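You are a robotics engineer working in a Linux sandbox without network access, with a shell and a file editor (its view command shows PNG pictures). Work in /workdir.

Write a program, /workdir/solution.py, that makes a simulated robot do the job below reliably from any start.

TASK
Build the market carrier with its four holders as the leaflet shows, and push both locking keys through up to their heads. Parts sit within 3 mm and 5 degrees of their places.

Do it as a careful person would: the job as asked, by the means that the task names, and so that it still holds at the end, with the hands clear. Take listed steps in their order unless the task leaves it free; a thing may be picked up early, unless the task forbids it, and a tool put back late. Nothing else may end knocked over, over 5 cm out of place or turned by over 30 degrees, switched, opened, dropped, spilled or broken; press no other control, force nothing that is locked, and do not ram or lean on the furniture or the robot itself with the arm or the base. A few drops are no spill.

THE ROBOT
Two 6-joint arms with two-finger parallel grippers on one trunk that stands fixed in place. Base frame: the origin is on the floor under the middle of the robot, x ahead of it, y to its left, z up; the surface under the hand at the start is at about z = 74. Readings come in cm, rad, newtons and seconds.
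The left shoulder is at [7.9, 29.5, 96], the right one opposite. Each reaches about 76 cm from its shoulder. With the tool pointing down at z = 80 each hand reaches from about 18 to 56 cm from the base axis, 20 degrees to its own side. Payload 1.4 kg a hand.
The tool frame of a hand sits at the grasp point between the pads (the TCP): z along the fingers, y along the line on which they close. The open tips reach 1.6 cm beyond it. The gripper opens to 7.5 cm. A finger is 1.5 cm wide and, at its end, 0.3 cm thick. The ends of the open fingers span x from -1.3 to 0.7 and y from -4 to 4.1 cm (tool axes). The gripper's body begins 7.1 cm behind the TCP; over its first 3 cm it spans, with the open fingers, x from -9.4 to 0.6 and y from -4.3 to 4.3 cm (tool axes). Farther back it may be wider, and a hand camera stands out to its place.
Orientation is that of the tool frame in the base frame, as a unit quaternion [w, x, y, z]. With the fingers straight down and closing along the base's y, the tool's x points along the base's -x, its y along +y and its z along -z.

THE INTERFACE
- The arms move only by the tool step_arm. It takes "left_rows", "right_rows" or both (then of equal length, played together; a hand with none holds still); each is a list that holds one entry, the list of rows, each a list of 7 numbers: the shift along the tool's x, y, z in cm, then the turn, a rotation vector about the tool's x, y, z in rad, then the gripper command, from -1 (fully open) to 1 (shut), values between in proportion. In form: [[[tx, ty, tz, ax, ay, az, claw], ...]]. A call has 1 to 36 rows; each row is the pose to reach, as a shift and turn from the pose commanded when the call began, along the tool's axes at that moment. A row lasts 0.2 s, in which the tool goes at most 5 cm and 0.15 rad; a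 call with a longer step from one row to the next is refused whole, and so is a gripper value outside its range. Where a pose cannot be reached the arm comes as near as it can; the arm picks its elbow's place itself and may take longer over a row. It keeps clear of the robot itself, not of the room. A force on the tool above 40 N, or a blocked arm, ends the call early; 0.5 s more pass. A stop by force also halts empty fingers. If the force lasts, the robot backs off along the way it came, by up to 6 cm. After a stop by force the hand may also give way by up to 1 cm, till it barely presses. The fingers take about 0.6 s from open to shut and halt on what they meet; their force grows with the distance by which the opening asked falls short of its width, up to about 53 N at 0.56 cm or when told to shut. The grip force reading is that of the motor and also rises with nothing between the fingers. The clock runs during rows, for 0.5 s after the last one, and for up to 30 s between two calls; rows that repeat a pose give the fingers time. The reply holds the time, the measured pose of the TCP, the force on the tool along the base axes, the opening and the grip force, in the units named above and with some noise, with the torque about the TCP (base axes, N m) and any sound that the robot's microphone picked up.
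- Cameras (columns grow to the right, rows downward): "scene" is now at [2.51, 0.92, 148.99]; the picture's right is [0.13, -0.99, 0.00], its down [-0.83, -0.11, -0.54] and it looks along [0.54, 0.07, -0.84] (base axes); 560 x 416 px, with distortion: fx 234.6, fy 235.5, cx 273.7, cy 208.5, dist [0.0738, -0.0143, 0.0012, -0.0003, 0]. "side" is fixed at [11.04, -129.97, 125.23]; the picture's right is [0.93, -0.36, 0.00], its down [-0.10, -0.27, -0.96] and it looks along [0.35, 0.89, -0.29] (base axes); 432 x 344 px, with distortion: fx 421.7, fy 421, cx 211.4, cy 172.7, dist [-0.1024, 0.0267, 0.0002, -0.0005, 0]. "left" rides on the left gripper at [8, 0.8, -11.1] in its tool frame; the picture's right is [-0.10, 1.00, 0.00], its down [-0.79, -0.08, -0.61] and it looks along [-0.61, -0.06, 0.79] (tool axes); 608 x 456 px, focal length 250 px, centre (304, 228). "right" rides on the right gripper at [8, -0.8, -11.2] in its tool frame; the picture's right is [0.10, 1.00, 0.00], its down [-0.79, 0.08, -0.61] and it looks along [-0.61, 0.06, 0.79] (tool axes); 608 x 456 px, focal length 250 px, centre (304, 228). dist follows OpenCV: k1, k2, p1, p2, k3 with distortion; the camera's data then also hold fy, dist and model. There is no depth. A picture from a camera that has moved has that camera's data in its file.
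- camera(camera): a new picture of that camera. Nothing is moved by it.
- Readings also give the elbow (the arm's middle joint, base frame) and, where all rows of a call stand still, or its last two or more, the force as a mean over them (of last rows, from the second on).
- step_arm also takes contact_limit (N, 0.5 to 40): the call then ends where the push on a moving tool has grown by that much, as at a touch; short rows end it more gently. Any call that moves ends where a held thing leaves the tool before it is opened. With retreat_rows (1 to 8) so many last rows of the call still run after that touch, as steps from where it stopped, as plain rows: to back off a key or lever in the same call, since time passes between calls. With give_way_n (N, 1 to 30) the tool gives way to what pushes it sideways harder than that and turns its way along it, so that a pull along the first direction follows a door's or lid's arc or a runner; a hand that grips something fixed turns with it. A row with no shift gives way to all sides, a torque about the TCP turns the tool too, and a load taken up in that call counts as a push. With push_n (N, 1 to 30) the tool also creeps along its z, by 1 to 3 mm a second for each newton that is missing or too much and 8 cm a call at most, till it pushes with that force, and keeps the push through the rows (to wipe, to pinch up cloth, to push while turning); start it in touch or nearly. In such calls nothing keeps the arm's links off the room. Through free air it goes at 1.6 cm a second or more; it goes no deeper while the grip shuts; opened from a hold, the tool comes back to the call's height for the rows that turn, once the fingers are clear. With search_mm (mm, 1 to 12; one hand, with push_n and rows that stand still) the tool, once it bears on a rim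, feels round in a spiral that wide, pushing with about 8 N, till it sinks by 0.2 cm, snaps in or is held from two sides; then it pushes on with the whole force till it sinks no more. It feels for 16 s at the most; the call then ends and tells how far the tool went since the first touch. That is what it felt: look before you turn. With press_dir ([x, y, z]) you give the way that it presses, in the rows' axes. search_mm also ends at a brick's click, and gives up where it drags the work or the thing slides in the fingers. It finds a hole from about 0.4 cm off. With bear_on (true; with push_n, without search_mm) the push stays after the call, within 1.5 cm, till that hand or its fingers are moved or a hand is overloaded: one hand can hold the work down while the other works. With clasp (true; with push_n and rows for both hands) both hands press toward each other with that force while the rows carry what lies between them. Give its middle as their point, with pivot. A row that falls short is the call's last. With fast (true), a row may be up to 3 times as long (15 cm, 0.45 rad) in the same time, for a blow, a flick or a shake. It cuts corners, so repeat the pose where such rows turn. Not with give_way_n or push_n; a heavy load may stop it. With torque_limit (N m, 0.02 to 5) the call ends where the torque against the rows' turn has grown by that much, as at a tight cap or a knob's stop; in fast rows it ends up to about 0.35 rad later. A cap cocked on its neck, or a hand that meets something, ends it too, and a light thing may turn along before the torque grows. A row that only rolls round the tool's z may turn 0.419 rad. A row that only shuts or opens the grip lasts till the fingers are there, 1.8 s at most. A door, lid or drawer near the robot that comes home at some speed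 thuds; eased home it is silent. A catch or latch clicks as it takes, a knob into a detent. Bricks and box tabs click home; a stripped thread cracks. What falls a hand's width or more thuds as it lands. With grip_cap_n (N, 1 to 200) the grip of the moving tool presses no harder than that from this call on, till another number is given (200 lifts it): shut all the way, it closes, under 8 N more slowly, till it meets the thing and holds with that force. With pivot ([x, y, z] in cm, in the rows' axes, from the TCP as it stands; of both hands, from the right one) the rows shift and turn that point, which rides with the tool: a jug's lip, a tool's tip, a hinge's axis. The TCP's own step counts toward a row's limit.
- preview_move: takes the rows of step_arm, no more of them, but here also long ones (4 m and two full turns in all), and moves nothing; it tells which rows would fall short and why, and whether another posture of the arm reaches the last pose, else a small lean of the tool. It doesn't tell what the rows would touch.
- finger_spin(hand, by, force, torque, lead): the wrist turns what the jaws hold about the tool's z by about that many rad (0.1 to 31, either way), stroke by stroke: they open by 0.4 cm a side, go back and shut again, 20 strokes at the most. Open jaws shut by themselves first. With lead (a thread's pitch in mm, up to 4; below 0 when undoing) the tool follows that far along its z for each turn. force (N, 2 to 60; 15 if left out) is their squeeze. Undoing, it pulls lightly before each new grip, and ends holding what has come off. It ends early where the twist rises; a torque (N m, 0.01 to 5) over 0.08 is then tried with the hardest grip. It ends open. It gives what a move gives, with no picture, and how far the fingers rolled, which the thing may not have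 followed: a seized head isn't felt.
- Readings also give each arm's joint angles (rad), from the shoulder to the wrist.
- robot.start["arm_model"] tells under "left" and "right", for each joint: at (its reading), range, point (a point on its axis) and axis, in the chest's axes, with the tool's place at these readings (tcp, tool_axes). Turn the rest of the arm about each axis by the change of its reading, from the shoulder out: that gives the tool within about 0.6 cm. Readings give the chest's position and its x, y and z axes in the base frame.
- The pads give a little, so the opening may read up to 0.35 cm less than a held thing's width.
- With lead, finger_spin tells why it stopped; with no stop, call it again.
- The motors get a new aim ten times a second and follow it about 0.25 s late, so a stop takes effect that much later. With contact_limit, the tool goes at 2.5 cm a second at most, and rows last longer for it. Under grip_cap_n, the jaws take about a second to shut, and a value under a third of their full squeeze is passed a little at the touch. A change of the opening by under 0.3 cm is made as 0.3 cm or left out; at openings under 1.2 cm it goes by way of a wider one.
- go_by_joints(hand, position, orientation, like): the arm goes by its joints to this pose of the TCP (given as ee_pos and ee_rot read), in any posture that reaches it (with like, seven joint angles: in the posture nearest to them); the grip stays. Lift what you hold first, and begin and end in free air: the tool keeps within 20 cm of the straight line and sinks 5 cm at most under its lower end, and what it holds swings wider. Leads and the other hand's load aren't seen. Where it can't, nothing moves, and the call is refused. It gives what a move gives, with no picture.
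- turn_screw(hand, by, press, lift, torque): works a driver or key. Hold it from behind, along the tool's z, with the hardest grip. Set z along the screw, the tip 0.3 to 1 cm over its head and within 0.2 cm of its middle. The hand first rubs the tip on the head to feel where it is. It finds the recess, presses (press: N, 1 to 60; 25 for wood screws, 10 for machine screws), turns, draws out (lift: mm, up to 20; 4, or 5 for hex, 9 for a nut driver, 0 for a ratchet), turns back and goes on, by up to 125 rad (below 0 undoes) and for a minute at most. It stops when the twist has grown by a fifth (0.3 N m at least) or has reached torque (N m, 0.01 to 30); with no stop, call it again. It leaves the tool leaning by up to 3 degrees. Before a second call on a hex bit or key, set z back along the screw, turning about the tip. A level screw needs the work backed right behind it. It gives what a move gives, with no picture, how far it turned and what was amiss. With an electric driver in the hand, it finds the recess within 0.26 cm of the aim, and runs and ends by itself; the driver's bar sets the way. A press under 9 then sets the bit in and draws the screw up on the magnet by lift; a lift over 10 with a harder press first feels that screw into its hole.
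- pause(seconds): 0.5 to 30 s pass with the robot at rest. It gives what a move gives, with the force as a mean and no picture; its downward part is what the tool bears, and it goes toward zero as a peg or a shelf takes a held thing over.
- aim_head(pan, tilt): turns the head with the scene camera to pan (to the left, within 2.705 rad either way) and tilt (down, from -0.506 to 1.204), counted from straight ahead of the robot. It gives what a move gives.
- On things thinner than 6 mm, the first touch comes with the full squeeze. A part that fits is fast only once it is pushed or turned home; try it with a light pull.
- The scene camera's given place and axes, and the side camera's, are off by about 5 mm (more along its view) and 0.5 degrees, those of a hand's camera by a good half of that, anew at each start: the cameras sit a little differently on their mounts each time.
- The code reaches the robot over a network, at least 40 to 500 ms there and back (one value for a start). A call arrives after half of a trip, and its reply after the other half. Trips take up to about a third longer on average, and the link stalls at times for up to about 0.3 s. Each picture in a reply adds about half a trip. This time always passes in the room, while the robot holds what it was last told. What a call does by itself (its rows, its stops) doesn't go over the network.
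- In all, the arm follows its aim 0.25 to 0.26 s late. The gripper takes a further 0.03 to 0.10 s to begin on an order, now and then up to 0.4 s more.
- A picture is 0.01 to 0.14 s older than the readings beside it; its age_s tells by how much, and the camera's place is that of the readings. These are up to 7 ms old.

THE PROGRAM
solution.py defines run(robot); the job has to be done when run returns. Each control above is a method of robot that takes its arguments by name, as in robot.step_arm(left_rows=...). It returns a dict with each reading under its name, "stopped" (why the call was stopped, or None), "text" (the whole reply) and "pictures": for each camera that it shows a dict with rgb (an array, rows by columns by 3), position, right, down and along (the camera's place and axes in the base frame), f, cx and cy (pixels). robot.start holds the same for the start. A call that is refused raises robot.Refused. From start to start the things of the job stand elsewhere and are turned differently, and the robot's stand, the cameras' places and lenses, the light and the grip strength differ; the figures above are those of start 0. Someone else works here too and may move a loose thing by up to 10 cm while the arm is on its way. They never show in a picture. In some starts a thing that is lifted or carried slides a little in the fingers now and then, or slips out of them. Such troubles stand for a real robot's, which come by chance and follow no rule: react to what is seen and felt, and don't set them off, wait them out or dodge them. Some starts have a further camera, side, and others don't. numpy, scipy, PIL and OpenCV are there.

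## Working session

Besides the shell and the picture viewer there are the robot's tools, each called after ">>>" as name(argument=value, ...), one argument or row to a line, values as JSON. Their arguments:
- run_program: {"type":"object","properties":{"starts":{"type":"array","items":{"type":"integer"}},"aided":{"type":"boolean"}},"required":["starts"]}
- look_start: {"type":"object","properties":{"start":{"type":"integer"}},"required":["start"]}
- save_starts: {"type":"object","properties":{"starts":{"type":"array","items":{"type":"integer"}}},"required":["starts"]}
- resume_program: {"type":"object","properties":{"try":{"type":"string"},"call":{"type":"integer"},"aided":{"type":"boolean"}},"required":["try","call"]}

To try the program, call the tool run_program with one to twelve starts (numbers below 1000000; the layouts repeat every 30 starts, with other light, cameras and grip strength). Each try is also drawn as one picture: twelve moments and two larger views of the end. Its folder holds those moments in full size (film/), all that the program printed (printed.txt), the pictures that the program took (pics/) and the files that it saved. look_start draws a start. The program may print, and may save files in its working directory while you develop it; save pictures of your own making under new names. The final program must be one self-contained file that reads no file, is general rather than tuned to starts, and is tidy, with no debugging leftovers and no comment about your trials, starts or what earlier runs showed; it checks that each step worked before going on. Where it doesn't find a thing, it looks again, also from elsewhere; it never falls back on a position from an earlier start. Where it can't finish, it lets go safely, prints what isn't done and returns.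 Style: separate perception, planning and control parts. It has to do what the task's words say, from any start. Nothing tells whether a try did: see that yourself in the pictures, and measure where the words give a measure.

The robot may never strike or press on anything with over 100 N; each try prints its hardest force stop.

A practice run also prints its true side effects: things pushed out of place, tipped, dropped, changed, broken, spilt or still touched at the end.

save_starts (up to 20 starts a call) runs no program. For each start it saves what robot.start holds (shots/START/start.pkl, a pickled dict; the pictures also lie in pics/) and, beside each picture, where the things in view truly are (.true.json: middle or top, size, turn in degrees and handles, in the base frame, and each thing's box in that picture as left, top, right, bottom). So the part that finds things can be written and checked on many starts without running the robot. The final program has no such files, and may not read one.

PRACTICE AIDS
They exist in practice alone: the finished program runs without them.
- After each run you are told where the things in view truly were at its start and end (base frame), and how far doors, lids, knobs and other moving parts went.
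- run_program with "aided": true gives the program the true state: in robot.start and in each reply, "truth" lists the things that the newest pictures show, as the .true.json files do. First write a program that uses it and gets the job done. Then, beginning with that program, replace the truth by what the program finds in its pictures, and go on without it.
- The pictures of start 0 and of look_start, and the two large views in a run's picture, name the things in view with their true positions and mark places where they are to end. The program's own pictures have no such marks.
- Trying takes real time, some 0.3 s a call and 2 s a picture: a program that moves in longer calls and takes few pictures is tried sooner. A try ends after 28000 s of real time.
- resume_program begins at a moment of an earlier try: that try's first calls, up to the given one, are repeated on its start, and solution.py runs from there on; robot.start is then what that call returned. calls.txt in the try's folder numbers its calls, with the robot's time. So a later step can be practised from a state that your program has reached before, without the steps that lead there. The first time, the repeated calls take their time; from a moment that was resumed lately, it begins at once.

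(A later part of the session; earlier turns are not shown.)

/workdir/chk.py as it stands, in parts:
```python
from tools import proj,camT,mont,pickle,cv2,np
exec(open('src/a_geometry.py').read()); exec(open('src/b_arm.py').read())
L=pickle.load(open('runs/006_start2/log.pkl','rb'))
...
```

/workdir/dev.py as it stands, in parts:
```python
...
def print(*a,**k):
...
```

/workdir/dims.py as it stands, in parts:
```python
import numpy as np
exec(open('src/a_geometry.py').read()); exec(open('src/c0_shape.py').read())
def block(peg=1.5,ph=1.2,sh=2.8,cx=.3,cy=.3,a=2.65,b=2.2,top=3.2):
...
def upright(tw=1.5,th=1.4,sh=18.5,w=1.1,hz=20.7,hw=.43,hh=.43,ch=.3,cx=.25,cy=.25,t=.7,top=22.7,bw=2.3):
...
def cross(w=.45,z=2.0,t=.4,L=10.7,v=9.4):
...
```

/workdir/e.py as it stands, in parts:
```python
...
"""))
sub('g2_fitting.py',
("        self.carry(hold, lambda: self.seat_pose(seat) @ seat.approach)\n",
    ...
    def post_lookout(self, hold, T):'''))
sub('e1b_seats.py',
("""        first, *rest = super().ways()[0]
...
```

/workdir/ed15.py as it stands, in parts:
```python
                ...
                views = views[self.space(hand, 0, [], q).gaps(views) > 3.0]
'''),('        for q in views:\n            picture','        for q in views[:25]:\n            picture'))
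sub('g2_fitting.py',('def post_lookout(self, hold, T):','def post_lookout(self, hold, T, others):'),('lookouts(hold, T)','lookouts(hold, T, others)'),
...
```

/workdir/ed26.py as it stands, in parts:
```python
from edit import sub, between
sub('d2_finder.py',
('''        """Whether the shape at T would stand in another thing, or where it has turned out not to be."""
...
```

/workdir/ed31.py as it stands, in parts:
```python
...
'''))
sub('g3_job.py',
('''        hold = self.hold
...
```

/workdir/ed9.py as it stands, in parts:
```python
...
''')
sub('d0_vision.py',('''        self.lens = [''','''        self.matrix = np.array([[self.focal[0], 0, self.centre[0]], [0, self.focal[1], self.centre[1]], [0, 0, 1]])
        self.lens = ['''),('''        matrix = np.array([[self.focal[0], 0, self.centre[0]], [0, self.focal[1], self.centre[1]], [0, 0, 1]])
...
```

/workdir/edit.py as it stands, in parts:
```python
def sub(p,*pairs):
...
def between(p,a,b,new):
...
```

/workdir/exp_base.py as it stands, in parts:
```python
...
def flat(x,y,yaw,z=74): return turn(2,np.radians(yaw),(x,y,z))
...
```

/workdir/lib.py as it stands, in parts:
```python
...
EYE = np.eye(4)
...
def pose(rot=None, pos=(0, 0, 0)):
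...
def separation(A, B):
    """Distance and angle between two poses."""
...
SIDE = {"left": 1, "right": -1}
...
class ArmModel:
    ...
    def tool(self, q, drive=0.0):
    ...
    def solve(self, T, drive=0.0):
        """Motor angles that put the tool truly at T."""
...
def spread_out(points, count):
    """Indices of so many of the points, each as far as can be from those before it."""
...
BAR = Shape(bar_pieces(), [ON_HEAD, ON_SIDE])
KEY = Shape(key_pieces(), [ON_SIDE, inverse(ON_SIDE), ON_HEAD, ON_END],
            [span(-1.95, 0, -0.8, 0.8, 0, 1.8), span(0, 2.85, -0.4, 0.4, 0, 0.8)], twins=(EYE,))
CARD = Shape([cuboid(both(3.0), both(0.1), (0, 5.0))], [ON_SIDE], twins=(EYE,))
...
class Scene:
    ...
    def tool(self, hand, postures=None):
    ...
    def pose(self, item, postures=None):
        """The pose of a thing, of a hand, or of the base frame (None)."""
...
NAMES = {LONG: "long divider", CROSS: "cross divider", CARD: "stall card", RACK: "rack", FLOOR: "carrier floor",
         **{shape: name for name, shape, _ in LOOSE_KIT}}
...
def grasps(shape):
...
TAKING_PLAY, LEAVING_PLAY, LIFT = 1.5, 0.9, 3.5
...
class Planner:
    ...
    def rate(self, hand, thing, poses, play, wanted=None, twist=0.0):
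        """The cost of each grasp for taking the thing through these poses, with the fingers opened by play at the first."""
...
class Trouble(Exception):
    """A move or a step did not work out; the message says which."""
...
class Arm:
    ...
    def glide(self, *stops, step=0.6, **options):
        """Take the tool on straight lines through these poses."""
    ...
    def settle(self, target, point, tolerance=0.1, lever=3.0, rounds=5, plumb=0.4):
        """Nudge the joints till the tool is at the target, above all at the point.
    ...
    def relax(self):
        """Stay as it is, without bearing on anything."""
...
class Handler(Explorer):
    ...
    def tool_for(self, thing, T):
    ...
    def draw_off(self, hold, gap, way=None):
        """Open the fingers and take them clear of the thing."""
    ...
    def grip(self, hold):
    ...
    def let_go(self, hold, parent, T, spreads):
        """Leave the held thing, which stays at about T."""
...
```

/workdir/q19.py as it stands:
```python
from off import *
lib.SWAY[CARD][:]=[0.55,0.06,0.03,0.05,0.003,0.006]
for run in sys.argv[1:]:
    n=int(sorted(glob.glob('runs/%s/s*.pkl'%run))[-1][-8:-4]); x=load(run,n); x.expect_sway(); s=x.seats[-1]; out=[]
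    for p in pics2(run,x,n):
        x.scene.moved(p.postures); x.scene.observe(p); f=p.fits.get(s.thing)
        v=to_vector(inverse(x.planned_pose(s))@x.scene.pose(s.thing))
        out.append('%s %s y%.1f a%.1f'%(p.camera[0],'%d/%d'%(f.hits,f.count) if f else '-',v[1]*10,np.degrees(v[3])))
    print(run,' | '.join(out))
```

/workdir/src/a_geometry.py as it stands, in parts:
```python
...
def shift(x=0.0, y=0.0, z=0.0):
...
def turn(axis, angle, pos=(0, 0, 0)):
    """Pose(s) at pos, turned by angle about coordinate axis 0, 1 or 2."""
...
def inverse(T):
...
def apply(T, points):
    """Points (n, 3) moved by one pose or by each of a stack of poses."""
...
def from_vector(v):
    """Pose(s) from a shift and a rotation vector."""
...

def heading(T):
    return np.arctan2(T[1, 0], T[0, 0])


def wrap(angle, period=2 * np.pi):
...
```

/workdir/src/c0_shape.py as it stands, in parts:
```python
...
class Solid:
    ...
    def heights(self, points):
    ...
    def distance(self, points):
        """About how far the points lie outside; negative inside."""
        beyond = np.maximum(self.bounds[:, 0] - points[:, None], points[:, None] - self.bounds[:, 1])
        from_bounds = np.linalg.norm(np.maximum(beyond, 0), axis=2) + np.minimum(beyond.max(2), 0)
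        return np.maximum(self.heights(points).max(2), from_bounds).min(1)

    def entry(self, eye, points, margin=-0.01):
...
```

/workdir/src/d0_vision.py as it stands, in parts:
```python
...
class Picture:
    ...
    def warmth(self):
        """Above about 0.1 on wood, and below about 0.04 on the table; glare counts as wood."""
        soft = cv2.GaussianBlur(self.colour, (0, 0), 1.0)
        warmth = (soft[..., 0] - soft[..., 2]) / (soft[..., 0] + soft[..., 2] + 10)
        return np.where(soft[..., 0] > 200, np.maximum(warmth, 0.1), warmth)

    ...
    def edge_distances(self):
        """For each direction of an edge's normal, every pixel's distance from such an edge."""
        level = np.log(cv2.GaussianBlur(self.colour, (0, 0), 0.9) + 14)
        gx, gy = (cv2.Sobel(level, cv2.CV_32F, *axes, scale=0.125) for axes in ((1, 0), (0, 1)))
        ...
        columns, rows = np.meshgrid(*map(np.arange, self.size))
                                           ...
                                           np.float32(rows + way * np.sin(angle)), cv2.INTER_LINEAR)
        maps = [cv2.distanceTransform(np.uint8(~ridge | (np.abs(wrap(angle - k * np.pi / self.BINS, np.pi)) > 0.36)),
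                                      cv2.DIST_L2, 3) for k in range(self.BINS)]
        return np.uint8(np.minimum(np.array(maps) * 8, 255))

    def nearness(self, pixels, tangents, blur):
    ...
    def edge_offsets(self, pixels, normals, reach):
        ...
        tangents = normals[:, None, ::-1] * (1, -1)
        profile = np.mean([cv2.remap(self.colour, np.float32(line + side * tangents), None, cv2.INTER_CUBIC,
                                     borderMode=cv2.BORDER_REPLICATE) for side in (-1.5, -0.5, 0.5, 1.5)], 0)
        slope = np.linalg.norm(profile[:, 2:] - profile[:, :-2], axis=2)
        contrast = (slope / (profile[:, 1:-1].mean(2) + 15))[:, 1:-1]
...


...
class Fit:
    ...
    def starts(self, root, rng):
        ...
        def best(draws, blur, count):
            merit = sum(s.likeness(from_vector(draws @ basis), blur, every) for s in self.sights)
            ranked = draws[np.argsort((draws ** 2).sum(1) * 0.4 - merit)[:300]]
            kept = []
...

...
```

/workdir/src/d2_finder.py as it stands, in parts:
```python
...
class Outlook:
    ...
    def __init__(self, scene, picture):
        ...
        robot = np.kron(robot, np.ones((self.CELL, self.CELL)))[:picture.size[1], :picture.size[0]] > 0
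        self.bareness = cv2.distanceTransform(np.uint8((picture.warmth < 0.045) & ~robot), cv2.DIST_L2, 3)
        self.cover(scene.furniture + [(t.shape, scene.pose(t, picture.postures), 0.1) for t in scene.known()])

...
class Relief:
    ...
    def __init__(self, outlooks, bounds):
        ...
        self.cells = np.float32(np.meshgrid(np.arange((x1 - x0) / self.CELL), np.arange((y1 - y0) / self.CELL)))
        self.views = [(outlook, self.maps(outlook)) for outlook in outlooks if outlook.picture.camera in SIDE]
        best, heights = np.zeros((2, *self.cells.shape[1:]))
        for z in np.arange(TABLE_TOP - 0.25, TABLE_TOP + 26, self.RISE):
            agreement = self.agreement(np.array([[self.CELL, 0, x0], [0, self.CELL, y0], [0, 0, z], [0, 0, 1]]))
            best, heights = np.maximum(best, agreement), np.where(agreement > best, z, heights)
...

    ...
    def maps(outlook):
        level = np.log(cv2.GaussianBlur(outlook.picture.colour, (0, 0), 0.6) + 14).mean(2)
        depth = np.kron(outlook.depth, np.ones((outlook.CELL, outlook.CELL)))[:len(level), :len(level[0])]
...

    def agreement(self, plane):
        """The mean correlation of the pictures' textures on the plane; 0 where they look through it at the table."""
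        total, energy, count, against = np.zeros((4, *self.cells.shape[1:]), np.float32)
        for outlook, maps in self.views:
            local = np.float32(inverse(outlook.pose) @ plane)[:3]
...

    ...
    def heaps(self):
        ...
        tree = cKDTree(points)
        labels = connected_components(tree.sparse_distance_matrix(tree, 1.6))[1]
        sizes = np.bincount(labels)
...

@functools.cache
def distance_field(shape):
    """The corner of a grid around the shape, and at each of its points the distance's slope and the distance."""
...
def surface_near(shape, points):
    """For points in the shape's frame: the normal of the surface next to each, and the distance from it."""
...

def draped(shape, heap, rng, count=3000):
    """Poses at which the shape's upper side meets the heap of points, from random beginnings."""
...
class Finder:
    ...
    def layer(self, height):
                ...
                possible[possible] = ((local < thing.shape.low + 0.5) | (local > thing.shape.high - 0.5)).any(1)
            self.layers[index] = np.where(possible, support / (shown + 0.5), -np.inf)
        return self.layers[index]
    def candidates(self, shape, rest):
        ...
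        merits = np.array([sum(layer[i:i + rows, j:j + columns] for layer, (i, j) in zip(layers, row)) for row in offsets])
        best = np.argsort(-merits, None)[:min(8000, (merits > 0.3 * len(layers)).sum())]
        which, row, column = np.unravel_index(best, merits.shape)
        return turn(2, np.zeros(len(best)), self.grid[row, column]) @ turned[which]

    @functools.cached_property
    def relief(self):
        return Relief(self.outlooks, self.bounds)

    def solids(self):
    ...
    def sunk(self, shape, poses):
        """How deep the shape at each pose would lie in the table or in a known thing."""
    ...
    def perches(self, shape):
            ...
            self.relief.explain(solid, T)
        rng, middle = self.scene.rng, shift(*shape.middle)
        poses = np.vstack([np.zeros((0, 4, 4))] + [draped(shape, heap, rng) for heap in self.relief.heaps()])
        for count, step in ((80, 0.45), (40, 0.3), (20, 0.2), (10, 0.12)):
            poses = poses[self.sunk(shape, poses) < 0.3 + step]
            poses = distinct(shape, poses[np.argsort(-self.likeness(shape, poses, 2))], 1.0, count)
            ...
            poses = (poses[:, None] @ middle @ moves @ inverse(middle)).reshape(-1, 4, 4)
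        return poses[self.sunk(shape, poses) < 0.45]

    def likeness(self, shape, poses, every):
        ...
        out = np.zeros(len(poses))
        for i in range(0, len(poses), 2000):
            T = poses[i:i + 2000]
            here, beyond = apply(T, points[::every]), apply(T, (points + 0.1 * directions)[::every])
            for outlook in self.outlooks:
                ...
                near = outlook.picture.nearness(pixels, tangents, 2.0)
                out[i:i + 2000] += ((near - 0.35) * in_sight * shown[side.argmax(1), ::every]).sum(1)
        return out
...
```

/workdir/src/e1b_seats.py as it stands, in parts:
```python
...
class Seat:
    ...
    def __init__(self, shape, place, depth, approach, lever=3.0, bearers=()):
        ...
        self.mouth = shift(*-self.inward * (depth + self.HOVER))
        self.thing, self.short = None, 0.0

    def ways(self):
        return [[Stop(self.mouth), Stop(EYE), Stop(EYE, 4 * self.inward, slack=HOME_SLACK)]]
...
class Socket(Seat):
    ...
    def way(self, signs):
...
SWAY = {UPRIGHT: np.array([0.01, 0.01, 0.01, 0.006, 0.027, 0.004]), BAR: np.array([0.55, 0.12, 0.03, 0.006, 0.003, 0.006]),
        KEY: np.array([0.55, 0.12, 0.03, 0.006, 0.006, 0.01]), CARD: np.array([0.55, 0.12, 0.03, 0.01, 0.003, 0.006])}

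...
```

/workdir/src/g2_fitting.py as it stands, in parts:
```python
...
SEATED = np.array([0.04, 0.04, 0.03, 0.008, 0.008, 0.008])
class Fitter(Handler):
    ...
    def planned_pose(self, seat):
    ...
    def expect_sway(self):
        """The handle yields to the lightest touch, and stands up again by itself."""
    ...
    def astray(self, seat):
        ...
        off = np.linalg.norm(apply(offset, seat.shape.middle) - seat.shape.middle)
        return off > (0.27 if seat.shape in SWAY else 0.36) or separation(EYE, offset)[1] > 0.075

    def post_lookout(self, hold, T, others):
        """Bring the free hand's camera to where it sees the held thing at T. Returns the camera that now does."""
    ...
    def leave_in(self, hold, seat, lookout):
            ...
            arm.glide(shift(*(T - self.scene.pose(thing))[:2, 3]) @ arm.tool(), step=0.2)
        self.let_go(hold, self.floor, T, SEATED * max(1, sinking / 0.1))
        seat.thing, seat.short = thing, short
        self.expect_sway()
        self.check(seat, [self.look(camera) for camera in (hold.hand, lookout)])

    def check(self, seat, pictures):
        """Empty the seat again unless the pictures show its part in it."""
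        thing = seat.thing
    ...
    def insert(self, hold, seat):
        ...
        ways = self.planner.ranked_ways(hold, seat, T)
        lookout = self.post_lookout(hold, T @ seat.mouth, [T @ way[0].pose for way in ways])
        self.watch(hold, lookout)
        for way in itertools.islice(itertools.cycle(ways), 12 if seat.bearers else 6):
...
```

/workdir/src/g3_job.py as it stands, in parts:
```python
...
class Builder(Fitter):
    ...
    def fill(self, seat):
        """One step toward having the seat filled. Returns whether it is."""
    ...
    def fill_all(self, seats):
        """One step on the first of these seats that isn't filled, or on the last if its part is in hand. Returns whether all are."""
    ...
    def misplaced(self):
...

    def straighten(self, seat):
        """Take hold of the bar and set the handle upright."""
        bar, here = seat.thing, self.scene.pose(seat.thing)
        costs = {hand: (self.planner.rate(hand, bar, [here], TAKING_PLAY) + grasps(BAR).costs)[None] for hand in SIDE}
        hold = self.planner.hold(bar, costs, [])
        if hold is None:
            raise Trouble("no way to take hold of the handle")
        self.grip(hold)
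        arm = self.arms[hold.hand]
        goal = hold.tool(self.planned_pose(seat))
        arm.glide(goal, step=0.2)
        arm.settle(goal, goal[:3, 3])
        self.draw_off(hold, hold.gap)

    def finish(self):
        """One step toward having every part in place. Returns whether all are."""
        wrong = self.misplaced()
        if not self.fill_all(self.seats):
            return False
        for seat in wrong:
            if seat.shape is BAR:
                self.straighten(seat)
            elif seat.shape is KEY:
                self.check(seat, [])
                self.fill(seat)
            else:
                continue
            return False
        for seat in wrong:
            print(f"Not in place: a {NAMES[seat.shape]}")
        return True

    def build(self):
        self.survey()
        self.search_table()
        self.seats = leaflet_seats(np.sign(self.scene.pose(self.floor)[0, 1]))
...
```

```bash
cd /workdir; sed -i "s/\[-1\]\[-8:-4\]/[-1 if run<'034' else -2][-8:-4]/" q19.py; python3 q19.py 036_start45 033_start32 036_start38 036_start42 036_start43 036_start44 036_start59 036_start60 036_start61 036_start64 036_start71 034_start56 034_start63; grep -A14 "worked True #998" runs/036_start45/trace.txt | cut -c1-140
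```

```text
036_start45 r 42/50 y0.1 a-5.5 | l 21/26 y-0.1 a-5.3 | l 38/46 y-0.2 a-4.7 | r 23/29 y-0.2 a-4.6 | r 23/26 y-0.1 a-4.6
033_start32 r 23/27 y-0.0 a-2.1 | l 19/27 y0.7 a-1.4 | l 28/37 y0.7 a-1.3 | r 23/26 y0.7 a-1.3 | r 32/47 y0.4 a-3.5
036_start38 l 40/48 y0.1 a-1.3 | l 27/32 y0.1 a-1.3 | l 19/21 y-0.1 a-0.6 | r 23/29 y-0.1 a-0.6 | r 23/29 y-0.1 a-0.5
036_start42 r 40/48 y-0.0 a-0.7 | l 20/22 y-0.2 a-0.5 | l 33/36 y-0.1 a-0.1 | r 32/34 y-0.2 a-0.1 | r 34/42 y-0.2 a-0.0
036_start43 l 42/50 y-0.2 a0.8 | l 23/28 y-0.3 a0.6 | l 38/44 y-0.3 a0.1 | r 25/28 y-0.2 a0.2 | r 32/39 y-0.3 a0.0
036_start44 l 33/40 y-0.2 a1.9 | l 31/35 y-0.2 a0.8 | l 30/35 y-0.2 a-0.4 | r 19/22 y-0.0 a-0.2 | r 24/33 y0.0 a-0.1
036_start59 l 38/40 y0.1 a-0.2 | l 38/46 y-0.0 a-0.4 | l 35/45 y-0.1 a-0.4 | r 20/26 y-0.2 a-0.4 | r 22/27 y-0.2 a-0.3
036_start60 l 34/36 y0.0 a-0.8 | l 27/30 y-0.1 a-0.6 | l 26/29 y-0.2 a0.0 | r 18/25 y-0.2 a0.0 | r 22/27 y-0.3 a0.1
036_start61 r 37/44 y-0.1 a-0.9 | l 21/24 y-0.2 a-0.8 | l 25/33 y0.0 a-0.2 | r 21/25 y0.0 a-0.2 | r 27/33 y0.1 a-0.2
036_start64 l 40/47 y0.2 a-0.6 | l - y0.2 a-0.7 | l 17/19 y0.2 a-0.4 | r 18/21 y-0.1 a-0.4 | r 33/39 y-0.1 a-0.5
036_start71 l 36/50 y-0.1 a1.3 | l 30/33 y-0.1 a1.2 | l 44/51 y-0.1 a0.1 | r 21/25 y-0.2 a-0.1 | r 29/35 y-0.0 a0.1
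034_start56 l 36/40 y0.1 a-0.3 | l 27/32 y0.0 a-0.4 | l 22/26 y-0.1 a-0.2 | r 27/34 y-0.0 a-0.2 | r 19/25 y-0.0 a-0.1
034_start63 l 40/45 y0.1 a-2.1 | l 26/33 y0.1 a-1.7 | l 28/40 y0.2 a-1.0 | r 17/21 y0.2 a-1.0 | r 17/21 y0.1 a-0.8
    worked True #998 [-0.6 0.5 0.8|0.1 -0.5 0.0] sway[0.7 1.3 0.6] F[-6.  2.  4.]
    o432l 11/23 fl - #1004 [1.6 1.1 -0.2|-0.2 0.0 -0.0] sway[0.2 0.4 0.2] 
    o433r 34/47 fl 92/98 #1005 [0.6 1.2 -0.0|-0.4 0.0 0.0] sway[-0.8  0.4  0.3] 
  DONE stall card tries 1 short 0.00 [46.0, 1.3, 96.7] -89.0 5 [94.2, 99.2]
    o434l 19/27 fl 10/12 #1009
    o435l 32/47 fl 18/19 #1011
    o436r 21/29 fl 13/15 #1014
    o437r 17/26 fl 77/93 #1016
FINAL ['stall card'] upr[0.0 -0.0 0.0|0.0 0.1 0.1] upr[0.0 0.0 -0.0|-0.1 0.2 0.1] bar[0.4 -0.1 0.5|-0.2 -0.0 0.1] key[0.4 -0.4 0.2|0.0 -0.1 
>> Not in place: a stall card
>> calls 1017 t 1609.0
```

```bash
cd /workdir; cp -r src bak/src_036; cat > ed33.py <<'E'
from edit import sub, between
sub('a_geometry.py',('''def heading(T):''','''def in_batches(function, items, size):
    """The function's results for the items, worked out so many at a time to spare memory."""
    return np.concatenate([function(items[i:i + size]) for i in range(0, max(len(items), 1), size)])


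def heading(T):'''))
sub('c0_shape.py',('''        beyond = np.maximum(self.bounds[:, 0] - points[:, None], points[:, None] - self.bounds[:, 1])
        from_bounds = np.linalg.norm(np.maximum(beyond, 0), axis=2) + np.minimum(beyond.max(2), 0)
        return np.maximum(self.heights(points).max(2), from_bounds).min(1)
''','''        def nearest(batch):
            beyond = np.maximum(self.bounds[:, 0] - batch[:, None], batch[:, None] - self.bounds[:, 1])
            from_bounds = np.linalg.norm(np.maximum(beyond, 0), axis=2) + np.minimum(beyond.max(2), 0)
            return np.maximum(self.heights(batch).max(2), from_bounds).min(1)

        return in_batches(nearest, points, 2000)
'''))
sub('d0_vision.py',('''    @functools.cached_property
    def colour(self):
        return self.rgb.astype(np.float32)
''','''    def blurred(self, width):
        return cv2.GaussianBlur(np.float32(self.rgb), (0, 0), width)

    def colours(self, pixels):
        """The colours at an array of places between the pixels."""
        low, high = (np.clip(corner, 0, np.subtract(self.size, 1)).astype(int)
                     for corner in (pixels.min((0, 1)) - 3, pixels.max((0, 1)) + 3))
        patch = np.float32(self.rgb[low[1]:high[1] + 1, low[0]:high[0] + 1])
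        return cv2.remap(patch, np.float32(pixels - low), None, cv2.INTER_CUBIC, borderMode=cv2.BORDER_REPLICATE)
'''),
('cv2.GaussianBlur(self.colour, (0, 0), 1.0)','self.blurred(1.0)'),
('cv2.GaussianBlur(self.colour, (0, 0), 0.9)','self.blurred(0.9)'),
('return np.where(soft[..., 0] > 200, np.maximum(warmth, 0.1), warmth)','return np.float16(np.where(soft[..., 0] > 200, np.maximum(warmth, 0.1), warmth))'),
('''        maps = [cv2.distanceTransform(np.uint8(~ridge | (np.abs(wrap(angle - k * np.pi / self.BINS, np.pi)) > 0.36)),
                                      cv2.DIST_L2, 3) for k in range(self.BINS)]
        return np.uint8(np.minimum(np.array(maps) * 8, 255))
''','''        maps = (cv2.distanceTransform(np.uint8(~ridge | (np.abs(wrap(angle - k * np.pi / self.BINS, np.pi)) > 0.36)),
                                      cv2.DIST_L2, 3) for k in range(self.BINS))
        return np.array([np.uint8(np.minimum(8 * distances, 255)) for distances in maps])
'''),
('''        profile = np.mean([cv2.remap(self.colour, np.float32(line + side * tangents), None, cv2.INTER_CUBIC,
                                     borderMode=cv2.BORDER_REPLICATE) for side in (-1.5, -0.5, 0.5, 1.5)], 0)
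''','''        strips = self.colours(np.hstack([line + side * tangents for side in (-1.5, -0.5, 0.5, 1.5)]))
        profile = strips.reshape(len(pixels), 4, len(steps), 3).mean(1)
'''),
('''            merit = sum(s.likeness(from_vector(draws @ basis), blur, every) for s in self.sights)
''','''            merit = in_batches(lambda motions: sum(s.likeness(motions, blur, every) for s in self.sights),
                               from_vector(draws @ basis), 1000)
'''))
sub('d2_finder.py',
('self.bareness = cv2.distanceTransform(np.uint8((picture.warmth < 0.045) & ~robot), cv2.DIST_L2, 3)','self.bareness = np.float16(cv2.distanceTransform(np.uint8((picture.warmth < 0.045) & ~robot), cv2.DIST_L2, 3).clip(0, 999))'),
('''        self.views = [(outlook''','''        views = [(outlook'''),
('agreement = self.agreement(np.array(','agreement = self.agreement(views, np.array('),
('def agreement(self, plane):','def agreement(self, views, plane):'),
('in self.views:','in views:'),
('cv2.GaussianBlur(outlook.picture.colour, (0, 0), 0.6)','outlook.picture.blurred(0.6)'),
('tree.sparse_distance_matrix(tree, 1.6))','tree.sparse_distance_matrix(tree, 1.6, output_type="coo_matrix"))'),
('self.layers[index] = np.where(possible, support / (shown + 0.5), -np.inf)','self.layers[index] = np.float32(np.where(possible, support / (shown + 0.5), -np.inf))'),
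('''        best = np.argsort(-merits, None)[:min(8000, (merits > 0.3 * len(layers)).sum())]
''','''        best = np.flatnonzero(merits > 0.3 * len(layers))
        best = best[np.argsort(-merits.flat[best])[:8000]]
'''),
('''        for i in range(0, len(poses), 2000):
            T = poses[i:i + 2000]
''','''        for i in range(0, len(poses), 600):
            T = poses[i:i + 600]
'''),('out[i:i + 2000] +=','out[i:i + 600] +='),
('poses = poses[self.sunk(shape, poses) < 0.3 + step]','poses = poses[in_batches(sunk, poses, 500) < 0.3 + step]'),
('return poses[self.sunk(shape, poses) < 0.45]','return poses[sunk(poses) < 0.45]'),
('rng, middle = self.scene.rng, shift(*shape.middle)','rng, middle, sunk = self.scene.rng, shift(*shape.middle), functools.partial(self.sunk, shape)'),
)
between('d2_finder.py','def draped(','@functools.cache\ndef template','''def nestled(shape, poses, heap, reach):
    """The poses after one step toward the heap's points within reach, and how many of them each had met."""
    local = apply(inverse(poses), heap)
    normals, distances = surface_near(shape, local)
    weights = np.maximum(1 - (distances / reach) ** 2, 0) ** 2 * ((normals * poses[:, None, 2, :3]).sum(-1) > -0.45)
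    rows = np.concatenate([normals, np.cross(local - shape.middle, normals)], -1)
    weighted = np.swapaxes(rows * weights[..., None], 1, 2)
    damping = np.diag(np.repeat((0.3, 0.1 * shape.radius ** 2), 3))
    steps = np.linalg.solve(weighted @ rows + damping, weighted @ distances[..., None])[..., 0]
    return poses @ shift(*shape.middle) @ from_vector(steps) @ shift(*-shape.middle), weights.sum(1)


def draped(shape, heap, rng, count=3000):
    """Poses at which the shape's upper side meets the heap of points, from random beginnings."""
    heap = heap[spread_out(heap, 120)]
    tilts = rng.normal(size=(count, 3)) * rng.choice((0.1, 0.35, 1.0), (count, 1))
    poses = (turn(2, rng.uniform(0, 2 * np.pi, count)) @ from_vector(np.c_[0 * tilts, tilts])
             @ rng.choice(shape.rests, count))
    poses[:, :3, 3] += rng.choice(heap, count) - (poses @ np.c_[rng.choice(shape.edges, count), np.ones(count)][..., None])[:, :3, 0]
    for reach in (2.0, 2.0, 1.4, 1.0, 0.8, 0.6, 0.5, 0.45, 0.45):
        poses, met = map(np.concatenate, zip(*[nestled(shape, batch, heap, reach) for batch in np.array_split(poses, 8)]))
        poses = poses[np.argsort(-met)[:max(600, int(0.8 * len(poses)))]]
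    return poses


''')
E
cat edit.py; python3 ed33.py && grep -n "def template" -B3 src/d2_finder.py && python3 mem1.py 036_start55 t;  python3 mem1.py 036_start55
```

```text
def sub(p,*pairs):
    p='/workdir/src/'+p if not p.startswith('/') else p; s=open(p).read()
    for a,b in pairs:
        assert a in s,(p,a)
        s=s.replace(a,b)
    open(p,'w').write(s)
def between(p,a,b,new):
    p='/workdir/src/'+p if not p.startswith('/') else p; s=open(p).read(); i=s.index(a); j=s.index(b,i) if b else len(s)
    open(p,'w').write(s[:i]+new+s[j:])
136-
137-
138-@functools.cache
139:def template(shape):
pics 17 max 106 now 107 cpu 3
floor max 138 now 138 cpu 4
review max 177 now 177 cpu 6
furniture max 201 now 202 cpu 7
take max 299 now 243 cpu 78
[] {'Solid.entry': (16, 97), 'Finde.candidates': (29, 79), 'Finde.likeness': (24, 19), 'lib.distinct': (2, 111), 'Fit.starts': (30, 73), 'Finde.sunk': (37, 91), 'Solid.distance': (7, 108), 'Relie.__init__': (82, 102), 'Relie.heaps': (17, 106), 'lib.draped': (10, 106)}
2784.6571678986065
pics 17 max 107 now 107 cpu 3
floor max 138 now 138 cpu 4
review max 174 now 174 cpu 5
furniture max 200 now 201 cpu 6
take max 295 now 225 cpu 57
[] {}
2784.6571678986065
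```

```bash
cd /workdir; grep -B9 -A6 "was stopped" runs/036_start45/trace.txt | cut -c1-230; echo; grep -B6 -A4 "fell short" runs/036_start42/trace.txt | cut -c1-330; echo;  grep -B5 -A6 "out of reach" runs/036_start61/trace.txt | cut -c1-160; sed -n 260,476p src/e2_planner.py
```

```text
    o19l 83/102 fl 58/87 #92
    o20s 19/23 fl 158/189 #93
    o21l 91/105 fl 29/42 #95
    o22s 19/24 fl 160/189 #96
    at [-0.3 -0.6 -0.4|-0.2 0.3 -0.3]
    o23l 90/112 fl 18/26 #104
    held [-0.5 0.1 0.7|0.4 -0.7 0.1] gap 5.17
  INSERT [-5.6 -5.   0.8] z [ 0.7  0.  -0.7]
    ! 105 stopped in row 9 (left hand): the held thing left the tool; the commanded pose is now the measured one {'heard': 'thud', 'stopped in row 9 (left hand)': 'the held thing left the tool; the commanded pose is now the measur
>> Mishap: the left arm was stopped
RECOVER #105
FIND #107 seat block [36.6 37.8 73.8]
    o24s - fl 159/189 #108
  AIM #110 left [ 34.  41. 102.]
    o25l - fl 236/288 #111
    o26l - fl - #113

    o70r 28/35 fl 222/268 #193 [-3.0 6.0 15.7|5.9 6.0 -0.2]  
    start #195 [-4.2 4.5 17.6|5.9 6.2 -0.6]  
    o71l 94/98 fl 335/383 #197 [0.9 -0.3 0.1|-0.1 -0.8 -0.2]  
    o72r 16/19 fl 221/269 #198 [0.7 -0.3 0.0|-0.1 -0.7 -0.1]  
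    worked True #198 [0.7 -0.3 0.0|-0.1 -0.7 -0.1]  F[-4.  3.  5.]
    ! 201 None {'left hand out of reach, approached as far as the arm can': 'row 6 (row 6: the arm would meet the other arm; short by 0.5 cm and 0.0 rad)'}
>> Mishap: the left arm fell short
RECOVER #201
  AIM #203 left [ 35.  29. 116.]
    o73s 17/25 fl 106/120 #205
REACH #205 t398 seat block [40.2 11.4 77.7] left c1.38 w4.4 [0.  0.  2.1] z [ 0. -0. -1.]

  INSERT [11.8  0.   0.6] z [-0.  -1.  -0.3]
    o323l 61/76 fl 64/81 #755 [50.9 -59.8 55.9|-17.8 -13.2 0.9]  
    o324s 21/25 fl 50/58 #756 [51.0 -59.8 56.0|-17.8 -13.2 0.7]  
    o325l 59/78 fl 26/34 #758 [19.6 -0.1 27.9|-0.2 -1.2 -0.4]  
    o326s 29/37 fl 48/57 #759 [19.6 -0.1 27.9|-0.2 -1.1 -0.2]  
>> Mishap: the upright's seat is out of reach
RECOVER #759
  SET [37.4 43.5 74. ] up1
    o327l 68/79 fl - #762
    o328s - fl 48/56 #763
    o329l 70/80 fl - #765
    o330s - fl 47/54 #766
            return None
        with self.supposing(reserved):
            spots = self.spots(thing, thing.shape.stable)
        for spot in spots[:800]:
            costs = {hand: table + self.leaving(hand, thing, spot, table.min(0) < np.inf) for hand, table in take.items()}
            if min(table.min() for table in costs.values()) == np.inf:
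                continue
            with self.supposing(reserved):
                onward = min((table + self.taking(hand, thing, spot, table < np.inf)).min() for hand, table in give.items())
            onward += 2 * (thing.shape.stable[0][2, 2] - spot[2, 2])
            hold = self.hold(thing, costs, [spot]) if onward < np.inf else None
            with self.supposing(moved_boxes(spot, thing.shape.boxes), [thing]):
                if hold and harmless():
                    found.append((hold.cost + 1.5 * onward, onward < 5, hold, spot))
            if sum(ready for _, ready, *_ in found) >= 8 or len(found) >= 60:
                break
        return min(found, key=lambda item: item[0])[2:] if found else None

    def nearer(self, hold):
        """A spot in a clear line from a far holder at which the hand can take it by a wall, or None."""
        thing, hand, options, found = hold.thing, hold.hand, grasps(hold.thing.shape), [(np.inf, None)]
        others, here = Obstacles(self.boxes([thing])[1:]), thing.shape.at_rest(self.scene.pose(thing) @ hold.twin)
        for x, y in itertools.product((-6, -9, -12, -15), (-8, -4, 0, 4, 8)):
            track = np.array([shift(k * x, k * y) @ here for k in np.linspace(1, 0, 8)])
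            gaps, gap = others.gaps(track, thing.shape.spheres), opening(hold.width, LEAVING_PLAY)
            if gaps.min() > min(gaps[-1], 1.3) - 0.3 and self.retreat(hand, thing, track[0], hold.grasp, gap) is not None:
                onward = (self.taking(hand, thing, track[0], options.widths < 1) + options.costs).min()
                found.append((self.rate(hand, thing, track, LEAVING_PLAY, hold.chosen).min() + onward + np.hypot(x, y) / 20, track[0]))
        return min(found, key=lambda item: item[0])[1]

    def meetings(self, thing, first, take, give):
        """Yields (cost, first, pose, i, j): at the pose the first hand can hold the thing by grasp i, and the other by j."""
        options = grasps(thing.shape)
        pairs = take[:, None] + give
        for j in np.flatnonzero(give < np.inf):
            gaps = Obstacles(LIMB_BOXES[3]).gaps(inverse(options.poses) @ options.poses[j], hand_spheres(FULL_GAP), 6.0)
            pairs[:, j] += np.where(gaps > 1.5, 6 / np.maximum(gaps, 1), np.inf)
        for _ in range(500 if pairs.min() < np.inf else 0):
            T = pose(Rotation.from_quat(self.rng.normal(size=4)).as_matrix(), self.rng.uniform((33, -12, 90), (50, 12, 112)))
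            T = T @ shift(*-thing.shape.middle)
            costs = pairs + self.rate(first, thing, [T], TAKING_PLAY, pairs.min(1) < np.inf)[:, None]
            costs += self.rate(OTHER[first], thing, [T], TAKING_PLAY, costs.min(0) < np.inf)
            if costs.min() < np.inf:
                yield costs.min(), first, T, *np.unravel_index(costs.argmin(), costs.shape)

    def by_way_of_air(self, thing, goal, give):
        """A hold, and a pose at which the other hand takes the thing over with a hold that suits the goal; or None."""
        take, options = self.any_taking(thing), grasps(thing.shape)
        meetings = [m for hand in take or () for m in self.meetings(thing, hand, take[hand].min(0), give[OTHER[hand]])]
        for cost, first, T, i, j in sorted(meetings, key=lambda meeting: meeting[0])[:60]:
            chosen = {first: i, OTHER[first]: j}
            q = {hand: self.scene.arms[hand].solve(T @ options.poses[k]) for hand, k in chosen.items()}
            gaps = {hand: opening(options.widths[k], 2 * TAKING_PLAY) for hand, k in chosen.items()}
            if (Obstacles(self.boxes([thing]) + TRUNK).gaps(T[None], thing.shape.spheres)[0] < 3
                    or min(self.space(hand, gaps[hand], [thing], q[OTHER[hand]]).gaps(q[hand])[0] for hand in SIDE) < 1):
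                continue
            leaving, coming = (self.retreat(hand, thing, T, options.poses[k], gaps[hand], 0.0, q[OTHER[hand]]) for hand, k in chosen.items())
            hold = self.hold(thing, {first: np.where(np.arange(len(options.costs)) == i, take[first], np.inf)}, [])
            last = self.retreat(OTHER[first], thing, goal, options.poses[j], opening(options.widths[j], LEAVING_PLAY))
            if all(found is not None for found in (leaving, coming, hold, last)):
                return hold, T, Hold(thing, OTHER[first], EYE, options.poses[j], options.widths[j], gaps[OTHER[first]], cost, coming)
        return None

    def beside(self, space, thing):
        """Poses of the shut hand in this space with its fingertips close to a lying thing."""
        shape, T, rng = thing.shape, self.scene.pose(thing), self.rng
        points = rng.uniform(shape.low - 1.5, shape.high + 1.5, (20000, 3))
        points = apply(T, points[np.abs(shape.distance(points) - 1) < 0.5])
        headings = np.arctan2(points[:, 1] - 30 * space.model.side, points[:, 0] - 6) + rng.uniform(-0.6, 0.6, len(points))
        tools = (turn(2, headings, points) @ turn(1, np.pi - rng.uniform(0, 1.1, len(points)))
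                 @ turn(2, rng.uniform(-1.7, 1.7, len(points))) @ shift(*-PAD_MIDDLE))
        tools[:, 2, 3] += np.maximum(TABLE_TOP + 0.55 - apply(tools, FINGER[:, :3])[..., 2].min(1), 0)
        tools = tools[limit_margin(space.model.solve(tools)) > 0.1]
        tools = tools[space.gaps(space.model.solve(tools), 1.5) > 0.2]
        return tools[np.abs(finger_gaps(shape, inverse(T) @ tools, 0)[0] - 0.6) < 0.3] if len(tools) else tools

    def facing(self, thing, tools, step):
        """Those of the tools beside a thing that meet it squarely with this step, and too low to tip it."""
        shape, T = thing.shape, self.scene.pose(thing)
        corners, aside = apply(T, shape.corners), 0.3 * np.cross(step, UP)
        ways = 0 * step, 0.4 * step + aside, 0.4 * step - aside, 0.4 * step + 0.1 * UP, 0.4 * step + 0.6 * UP
        gaps = np.array([finger_gaps(shape, inverse(T) @ shift(*way) @ tools, 0)[0] for way in ways])
        low = apply(tools, PAD_MIDDLE)[:, 2] - corners[:, 2].min() < max(3.5, 0.45 * np.ptp(corners @ step))
        barely, well = (low & (gaps[1:end].max(0) < gaps[0] - 0.2) for end in (4, 5))
        return tools[well if well.sum() >= 10 else barely]

    def shoves(self, hand, thing):
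        """Yields (hold, way, ends): a hold beside a lying thing, a way to shove it along, and poses at which it may end."""
        shape, T, space = thing.shape, self.scene.pose(thing), self.space(hand, 0, [thing], PARKED)
        others = Obstacles(self.boxes([t for t in self.scene.known() if thing in (t, t.parent)])[1:])
        close = self.beside(space, thing)
        steps = [apply(turn(2, back + askew), unit(axis * (1, 1, 0)))
                 for axis in T[:3, :3].T if abs(axis[2]) < 0.72 for back in (0, np.pi) for askew in (-0.35, 0, 0.35)]
        for step in steps if len(close) else ():
            tools = self.facing(thing, close, step)[:40]
            q = space.model.solve(np.array([shift(*k * step) @ tools for k in range(15)]))
            rooms = np.minimum.accumulate([space.gaps(row, 1.5) for row in q])
            for i in np.argsort((rooms < 0.2).sum(0), kind="stable")[:8]:
                tool, coming = tools[i], self.retreat(hand, thing, T, inverse(T) @ tools[i], 0)
                for count in (2, 4, 7, 10, 13) if coming is not None else ():
                    poses = np.array([shoved(shape, T, apply(tool, PAD_MIDDLE) + step, step, count, k) for k in (1, 0.6)])
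                    room = min(rooms[count + 1, i], space.gaps(space.model.solve(coming @ shift(*count * step) @ tool))[0])
                    gaps = others.gaps(poses[0], shape.spheres)
                    if room < 0.2 or gaps.min() < min(gaps[0], 0.8) - 0.6 or not self.over_table(apply(poses[:, -1], shape.middle)):
                        break
                    cost = 0.3 / room + 0.12 / limit_margin(q[:count + 2, i]).min() + stretch(q[:count + 2, i]).max()
                    flat = np.array([shape.at_rest(end) for end in poses[:, -1]])
                    ends = np.where(others.gaps(flat, shape.spheres)[:, None, None] > -0.5, flat, poses[:, -1])
                    yield Hold(thing, hand, EYE, inverse(T) @ tool, 0, 0, cost, coming), (count + 0.5) * step, ends

    def hindrance(self, thing, moved, T):
        """How hard the thing would be to take with the moved one at T. Where there is no way, how hemmed in and far off it is."""
        now, moved.local = moved.local, T
        cost = min(self.taking(hand, thing, thing.local).min() for hand in SIDE)
        points = apply(thing.local, thing.shape.spheres[:, :3])
        gaps = Obstacles(self.boxes([thing])[1:] + TRUNK).gaps(turn(2, np.zeros(len(points)), points), np.zeros((1, 4)))
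        moved.local = now
        far = np.abs(np.hypot(points[:, 0] - 6, np.abs(points[:, 1]) - 30) - 35)
        return min(cost, 8) - gaps.mean() / 2 + np.maximum(far - 12, 0).mean() / 5

    def over_table(self, points):
        table, half = self.room[0]
        return (np.abs(points - table[:3, 3]) < half - 4)[..., :2].all()

    def resting_place(self, hold):
        """A spot at which the hand can put down what it holds, if possible so that it can be taken again."""
        thing, hand, slid, found = hold.thing, hold.hand, inverse(hold.grasp @ hold.thing.local), []
        for rests in (thing.shape.stable, thing.shape.rests):
            for spot in self.spots(thing, rests)[:600]:
                cost, gap = self.leaving(hand, thing, spot @ slid, hold.chosen).min(), opening(hold.width, LEAVING_PLAY)
                if cost < np.inf and self.retreat(hand, thing, spot @ slid, hold.grasp, gap) is not None:
                    found.append((cost + 2 * (spot[2, 2] < 0.9), spot))
                if len(found) >= 12:
                    break
            if found:
                return min(found, key=lambda item: item[0])[1]
        raise Trouble(f"there is no place to put the {thing.name} down")

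    def landing(self, thing):
        """About where a thing that has left a hand comes down."""
        fall = np.array([shift(z=-depth) for depth in np.arange(0, 60, 0.5)]) @ self.scene.pose(thing)
        return fall[(Obstacles(self.boxes([thing])).gaps(fall, thing.shape.spheres) < 0).argmax()]

    def track(self, floor, goal):
        """Boxes that the floor passes through when it slides to the goal."""
        return [box for T in blend(self.scene.pose(floor), goal, np.linspace(0, 1, 5)) for box in moved_boxes(T, FLOOR.boxes)]

    def touched_by(self, boxes, things, margin):
        obstacles = Obstacles(boxes)
        return [t for t in things if obstacles.gaps(self.scene.pose(t)[None], t.shape.spheres)[0] < margin]

    def workplaces(self, floor):
        """Poses of the floor at which the arms reach all of its seats: the best, and some that leave more room before it."""
        here, others = self.scene.pose(floor), [t for t in self.scene.known() if t.parent is None and t is not floor]

        def cost(goal):
            in_way = self.touched_by(self.track(floor, goal), others, 1.5)
            return sum(100 if t.shape is RACK else 1 for t in in_way) + 0.3 * (goal[0, 3] + abs(goal[1, 3]) / 3)

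        for nearest, farthest in WORKPLACES:
            if here[0, 3] > farthest + 1:
                yield min((shift(x - here[0, 3], y) @ here for x in np.linspace(nearest, farthest, 3)
                           for y in np.arange(-2, 3) * 0.15 * (here[0, 3] - x)), key=cost)

    def squeeze(self, key, T, gap):
        """A hold on a started key and its tenon, as on a key that is home at T, with the fingers open by this gap."""
        tools, ranked = over_shaft(-0.275, SQUEEZE_WIDTH), []
        spaces = {hand: self.space(hand, gap, [key], PARKED) for hand in SIDE}
        for hand in SIDE:
            space = spaces[hand]
            q = space.model.solve(T @ tools)
            gaps = space.gaps(q, 1.5)
            ranked += [(0.15 / gaps[i] + 0.12 / limit_margin(q[i]) + 0.5 * abs(tools[i, 1, 2]), hand, i)
                       for i in np.flatnonzero((gaps > 0.12) & (limit_margin(q) > 0.08))]
        for cost, hand, i in sorted(ranked):
            for direction in (UP, -(T @ tools[i])[:3, 2]):
                way = np.array([shift(*direction * far) @ T @ tools[i] for far in (1, 2, 3)])
                if spaces[hand].gaps(spaces[hand].model.solve(way), 1.5).min() > 0.12:
                    return Hold(key, hand, inverse(self.scene.pose(key)) @ T, tools[i], SQUEEZE_WIDTH, gap, cost, shift(*direction * 3))
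        raise Trouble(f"no way to squeeze the {key.name} home")

    def ranked_ways(self, hold, seat, T):
        """The ways into the seat at T that are in reach, the roomiest first."""
        space, rated = self.space(hold.hand, hold.width, [hold.thing], PARKED), []
        for way in seat.ways():
            q = space.model.solve(T @ np.array([stop.pose for stop in way]) @ inverse(hold.thing.local))
            room, margin = space.gaps(q, 1.0, False).min(), limit_margin(q).min()
            if margin > 0.04 and room > -0.5:
                rated.append((min(room, 5 * margin), way))
        if not rated:
            raise Trouble(f"the {hold.thing.name}'s seat is out of reach")
        return [way for _, way in sorted(rated, key=lambda item: -item[0])]

    def lookouts(self, hold, T, others):
        """Postures from which the free hand sees the held thing at T well and from another side, the best first.

        They also leave room for holding it at the other poses.
        """
        scene, thing, hand = self.scene, hold.thing, OTHER[hold.hand]
        working = scene.arms[hold.hand].solve(T @ inverse(thing.local))
        target = apply(T, thing.shape.middle * (1, 1, 0.6))
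        other_side = unit(apply(T @ inverse(thing.local), scene.arms[hold.hand].seat()[:3, 3]) - target)
        for distance in (19 + 0.5 * thing.shape.radius, 34):
            views = self.viewpoints(hand, target, (-0.5, 0.6 * SIDE[hand], 0.7), distance, 0.55, 0.0)
            for q in (working, *scene.arms[hold.hand].solve(np.array(others) @ inverse(thing.local))):
                views = views[self.space(hand, 0, [], q).gaps(views) > 3.0]
            if len(views):
                break
        merits = []
        for q in views[:25]:
            picture = self.lenses[hand]
            picture.postures = {hand: (q, 0.0, 0.0), hold.hand: (working, 0.0, hold.width)}
            screens = scene.screens(picture)
            seen = [len(scene.sight(picture, t, screens)) for t in (thing, scene.things[0])]
            side = unit(scene.camera(picture)[:3, 3] - target)
            merits.append(seen[0] * min(seen[1] + 20, 120) * np.linalg.norm(np.cross(side, other_side)))
        return views[np.argsort(merits)[::-1]]
```

```bash
cd /workdir; cat > ed34.py <<'E'
from edit import sub, between
sub('e1b_seats.py',('CARD: np.array([0.55, 0.12, 0.03, 0.01, 0.003, 0.006])','CARD: np.array([0.55, 0.06, 0.03, 0.05, 0.003, 0.006])'),
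('self.thing, self.short = None, 0.0\n\n    def ways','self.thing, self.short, self.touch_ups = None, 0.0, 0\n\n    def ways'))
sub('g2_fitting.py',('or separation(EYE, offset)[1] > 0.075','or separation(EYE, offset)[1] > (0.04 if seat.shape is CARD else 0.075)'),
('''        self.let_go(hold, self.floor, T, SEATED * max(1, sinking / 0.1))
        seat.thing, seat.short = thing, short
        self.expect_sway()
''','''        try:
            self.let_go(hold, self.floor, T, SEATED * max(1, sinking / 0.1))
        finally:
            if self.hold is None:
                seat.thing, seat.short = thing, short
                self.expect_sway()
'''),
('''        lookout = self.post_lookout(hold, T @ seat.mouth, [T @ way[0].pose for way in ways])
''','''        drawn_off = self.tool_for(thing, T) @ shift(z=-3.5) @ thing.local
        lookout = self.post_lookout(hold, T @ seat.mouth, [drawn_off] + [T @ way[0].pose for way in ways])
'''))
between('g3_job.py','    def straighten(','    def build(','''    def straighten(self, seat):
        """Take hold of the bar or the card, and set it upright."""
        thing, here = seat.thing, self.scene.pose(seat.thing)
        costs = {hand: (self.planner.rate(hand, thing, [here], TAKING_PLAY) + grasps(seat.shape).costs)[None] for hand in SIDE}
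        hold = self.planner.hold(thing, costs, [])
        if hold is None:
            raise Trouble(f"no way to take hold of the {thing.name}")
        self.grip(hold)
        arm, goal = self.arms[hold.hand], hold.tool(self.planned_pose(seat))
        try:
            arm.glide(goal, step=0.2)
            arm.settle(goal, goal[:3, 3])
            arm.relax()
        finally:
            self.draw_off(hold, hold.gap)

    def finish(self):
        """One step toward having every part in place. Returns whether nothing more can be done for that."""
        wrong = self.misplaced()
        if not self.fill_all(self.seats):
            return False
        for seat in wrong:
            if seat.shape in (BAR, KEY, CARD) and seat.touch_ups < 3:
                seat.touch_ups += 1
                if seat.shape is KEY:
                    self.check(seat, [])
                    self.fill(seat)
                else:
                    self.straighten(seat)
                return False
        for seat in wrong:
            print(f"Not in place: a {NAMES[seat.shape]}")
        return True

''')
E
python3 ed34.py; python3 lint.py; cat rs.py; ls runs/036_start45/s*.pkl | tail -3; cat main0.py
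```

```text
undefined set() set() unused set() long lines 2
# python3 rs.py RUNDIR CALL [main.py]: a solution that goes on from a snapshot
import sys,base64,zlib,glob,cat
d=glob.glob('/workdir/runs/%s*'%sys.argv[1])[0]; blob=base64.b64encode(zlib.compress(open('%s/s%04d.pkl'%(d,int(sys.argv[2])),'rb').read())).decode()
main=open(sys.argv[3]).read() if len(sys.argv)>3 else '''
def main(x):
    for k in range(len(x.seats)): x.persist(x.fill_all,x.seats[:k+1])
    x.persist(x.finish)
'''
open('/workdir/lib.py','w').write(cat.source())
open('/workdir/solution.py','w').write(cat.source()+'\n\n'+open('/workdir/dev.py').read()+main+'''
BLOB=%r
def run(robot):
    x=restore(robot,pickle.loads(zlib.decompress(base64.b64decode(BLOB))))
    try: main(x)
    except Trouble as e: print('GAVE UP',e)
    finally: pickle.dump(LOG,open('log.pkl','wb'))
    x.stand_clear()
'''%blob)
print(d)
runs/036_start45/s0968.pkl
runs/036_start45/s1005.pkl
runs/036_start45/s1016.pkl
def run(robot):
  x=X(robot)
  try:
    x.gap['left']=x.gap['right']=0
    x.park('left'); x.park('right'); x.snap('scene','parked')
    for d in [(-1,0,.5),(-1,-1,.5),(0,-1,.3),(0,-1,1),(-1,0,2),(0,0,1),(-.3,-1,.1)]: x.look('left',(36.7,29.1,83),d,21,'holder')
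    for d in [(0,-1,.3),(-1,-1,1),(0,0,1),(.5,-1,.25)]: x.look('left',(26.5,27.8,76),d,13,'block')
    for d in [(0,0,1),(1,-.2,.5),(1,-1,.4)]: x.look('left',(19.3,22.3,75),d,15,'key')
    for d in [(0,0,1),(.4,-1,.3),(1,.5,.7)]: x.look('left',(19,14.1,75),d,15,'key')
    for y in (18,6.5,-5): x.look('left',(25.6,y,75.6),(0,0,1),15,'bar')
    x.park('left')
    for z,dz in ((76,.5),(94,.2)):
        for d in [(-1,0,dz),(-.3,1,dz),(-1,1,dz*2)]: x.look('right',(54.5,-29.1,z),d,15,'upright')
    for d in [(-1,0,1),(0,1,.7),(0,0,1),(0,-1,.6)]: x.look('right',(38,-20,78),d,20,'rack')
    for d in [(1,0,1),(0,1,.7),(0,0,1)]: x.look('right',(23,-19.4,78),d,14,'card')
  finally: x.save()
```

```bash
cd /workdir; python3 rs.py 036_start45 1005; awk 'length>140' lib.py | cut -c1-80
```

```text
/workdir/runs/036_start45
    WINDOWS = Solid([np.vstack([cuboid(both(half), both(9), [z]) for half, z in 
            leaving, coming = (self.retreat(hand, thing, T, options.poses[k], ga
```

>>> resume_program(
  try="036_start45",
  call=1005,
  aided=true,
)

```text
start 45: the program ran to its end; ended at 1667 s after 40 calls; force stops 0; side effects: none; picture: runs/037_start45/film.png
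truly, at the start (base frame, cm): carrier floor middle [50.0, 2.4, 74.9], turned -89.0 degrees; long divider middle [43.3, -22.4, 77.4], turned 2.0 degrees; long divider middle [43.5, -26.6, 77.4], turned 2.0 degrees; long divider middle [43.6, -30.8, 77.4], turned 2.0 degrees; cross divider middle [43.7, -35.0, 77.0], turned 2.0 degrees; carrier upright middle [28.4, -13.1, 85.3], turned -35.0 degrees; locking key middle [28.8, 18.9, 74.9], turned 112.0 degrees; carrier upright middle [65.6, -33.3, 85.3], turned -20.0 degrees; locking key middle [28.7, -5.1, 74.9], turned 75.0 degrees; handle bar middle [34.8, 1.4, 74.8], turned -87.0 degrees; stall card middle [28.7, -29.2, 77.9], turned -88.0 degrees; seat block middle [34.7, 27.4, 75.6], turned -89.0 degrees; market holder middle [48.0, 37.1, 81.9], turned 4.0 degrees; seat block middle [35.4, 50.0, 75.6], turned -87.0 degrees; market holder middle [47.2, 24.5, 81.9], turned -18.0 degrees; seat block middle [46.2, 49.2, 75.6], turned 111.0 degrees
truly, at the end (base frame, cm): carrier floor middle [45.8, 1.3, 74.9], turned -89.0 degrees; long divider middle [55.3, 1.4, 77.4], turned 91.0 degrees; long divider middle [36.5, 1.2, 77.4], turned 91.0 degrees; long divider middle [45.8, 1.3, 77.4], turned 91.0 degrees; cross divider middle [45.8, 1.3, 77.8], turned 1.0 degrees; carrier upright middle [45.7, 13.1, 85.8], turned -89.0 degrees; locking key middle [45.7, 12.8, 96.1], turned 91.0 degrees; carrier upright middle [46.0, -10.5, 85.8], turned 91.0 degrees; locking key middle [46.0, -10.2, 96.1], turned -89.0 degrees; handle bar middle [45.8, 1.4, 94.4], turned -89.0 degrees; stall card middle [45.9, 1.3, 96.7], turned -89.0 degrees; seat block middle [50.7, 7.0, 76.4], turned -89.0 degrees; market holder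 middle [50.7, -4.1, 83.7], turned 1.0 degrees; seat block middle [40.9, -4.3, 76.4], turned 91.0 degrees; market holder middle [50.6, 6.9, 83.7], turned 1.0 degrees; seat block middle [50.9, -4.2, 76.4], turned 91.0 degrees
```

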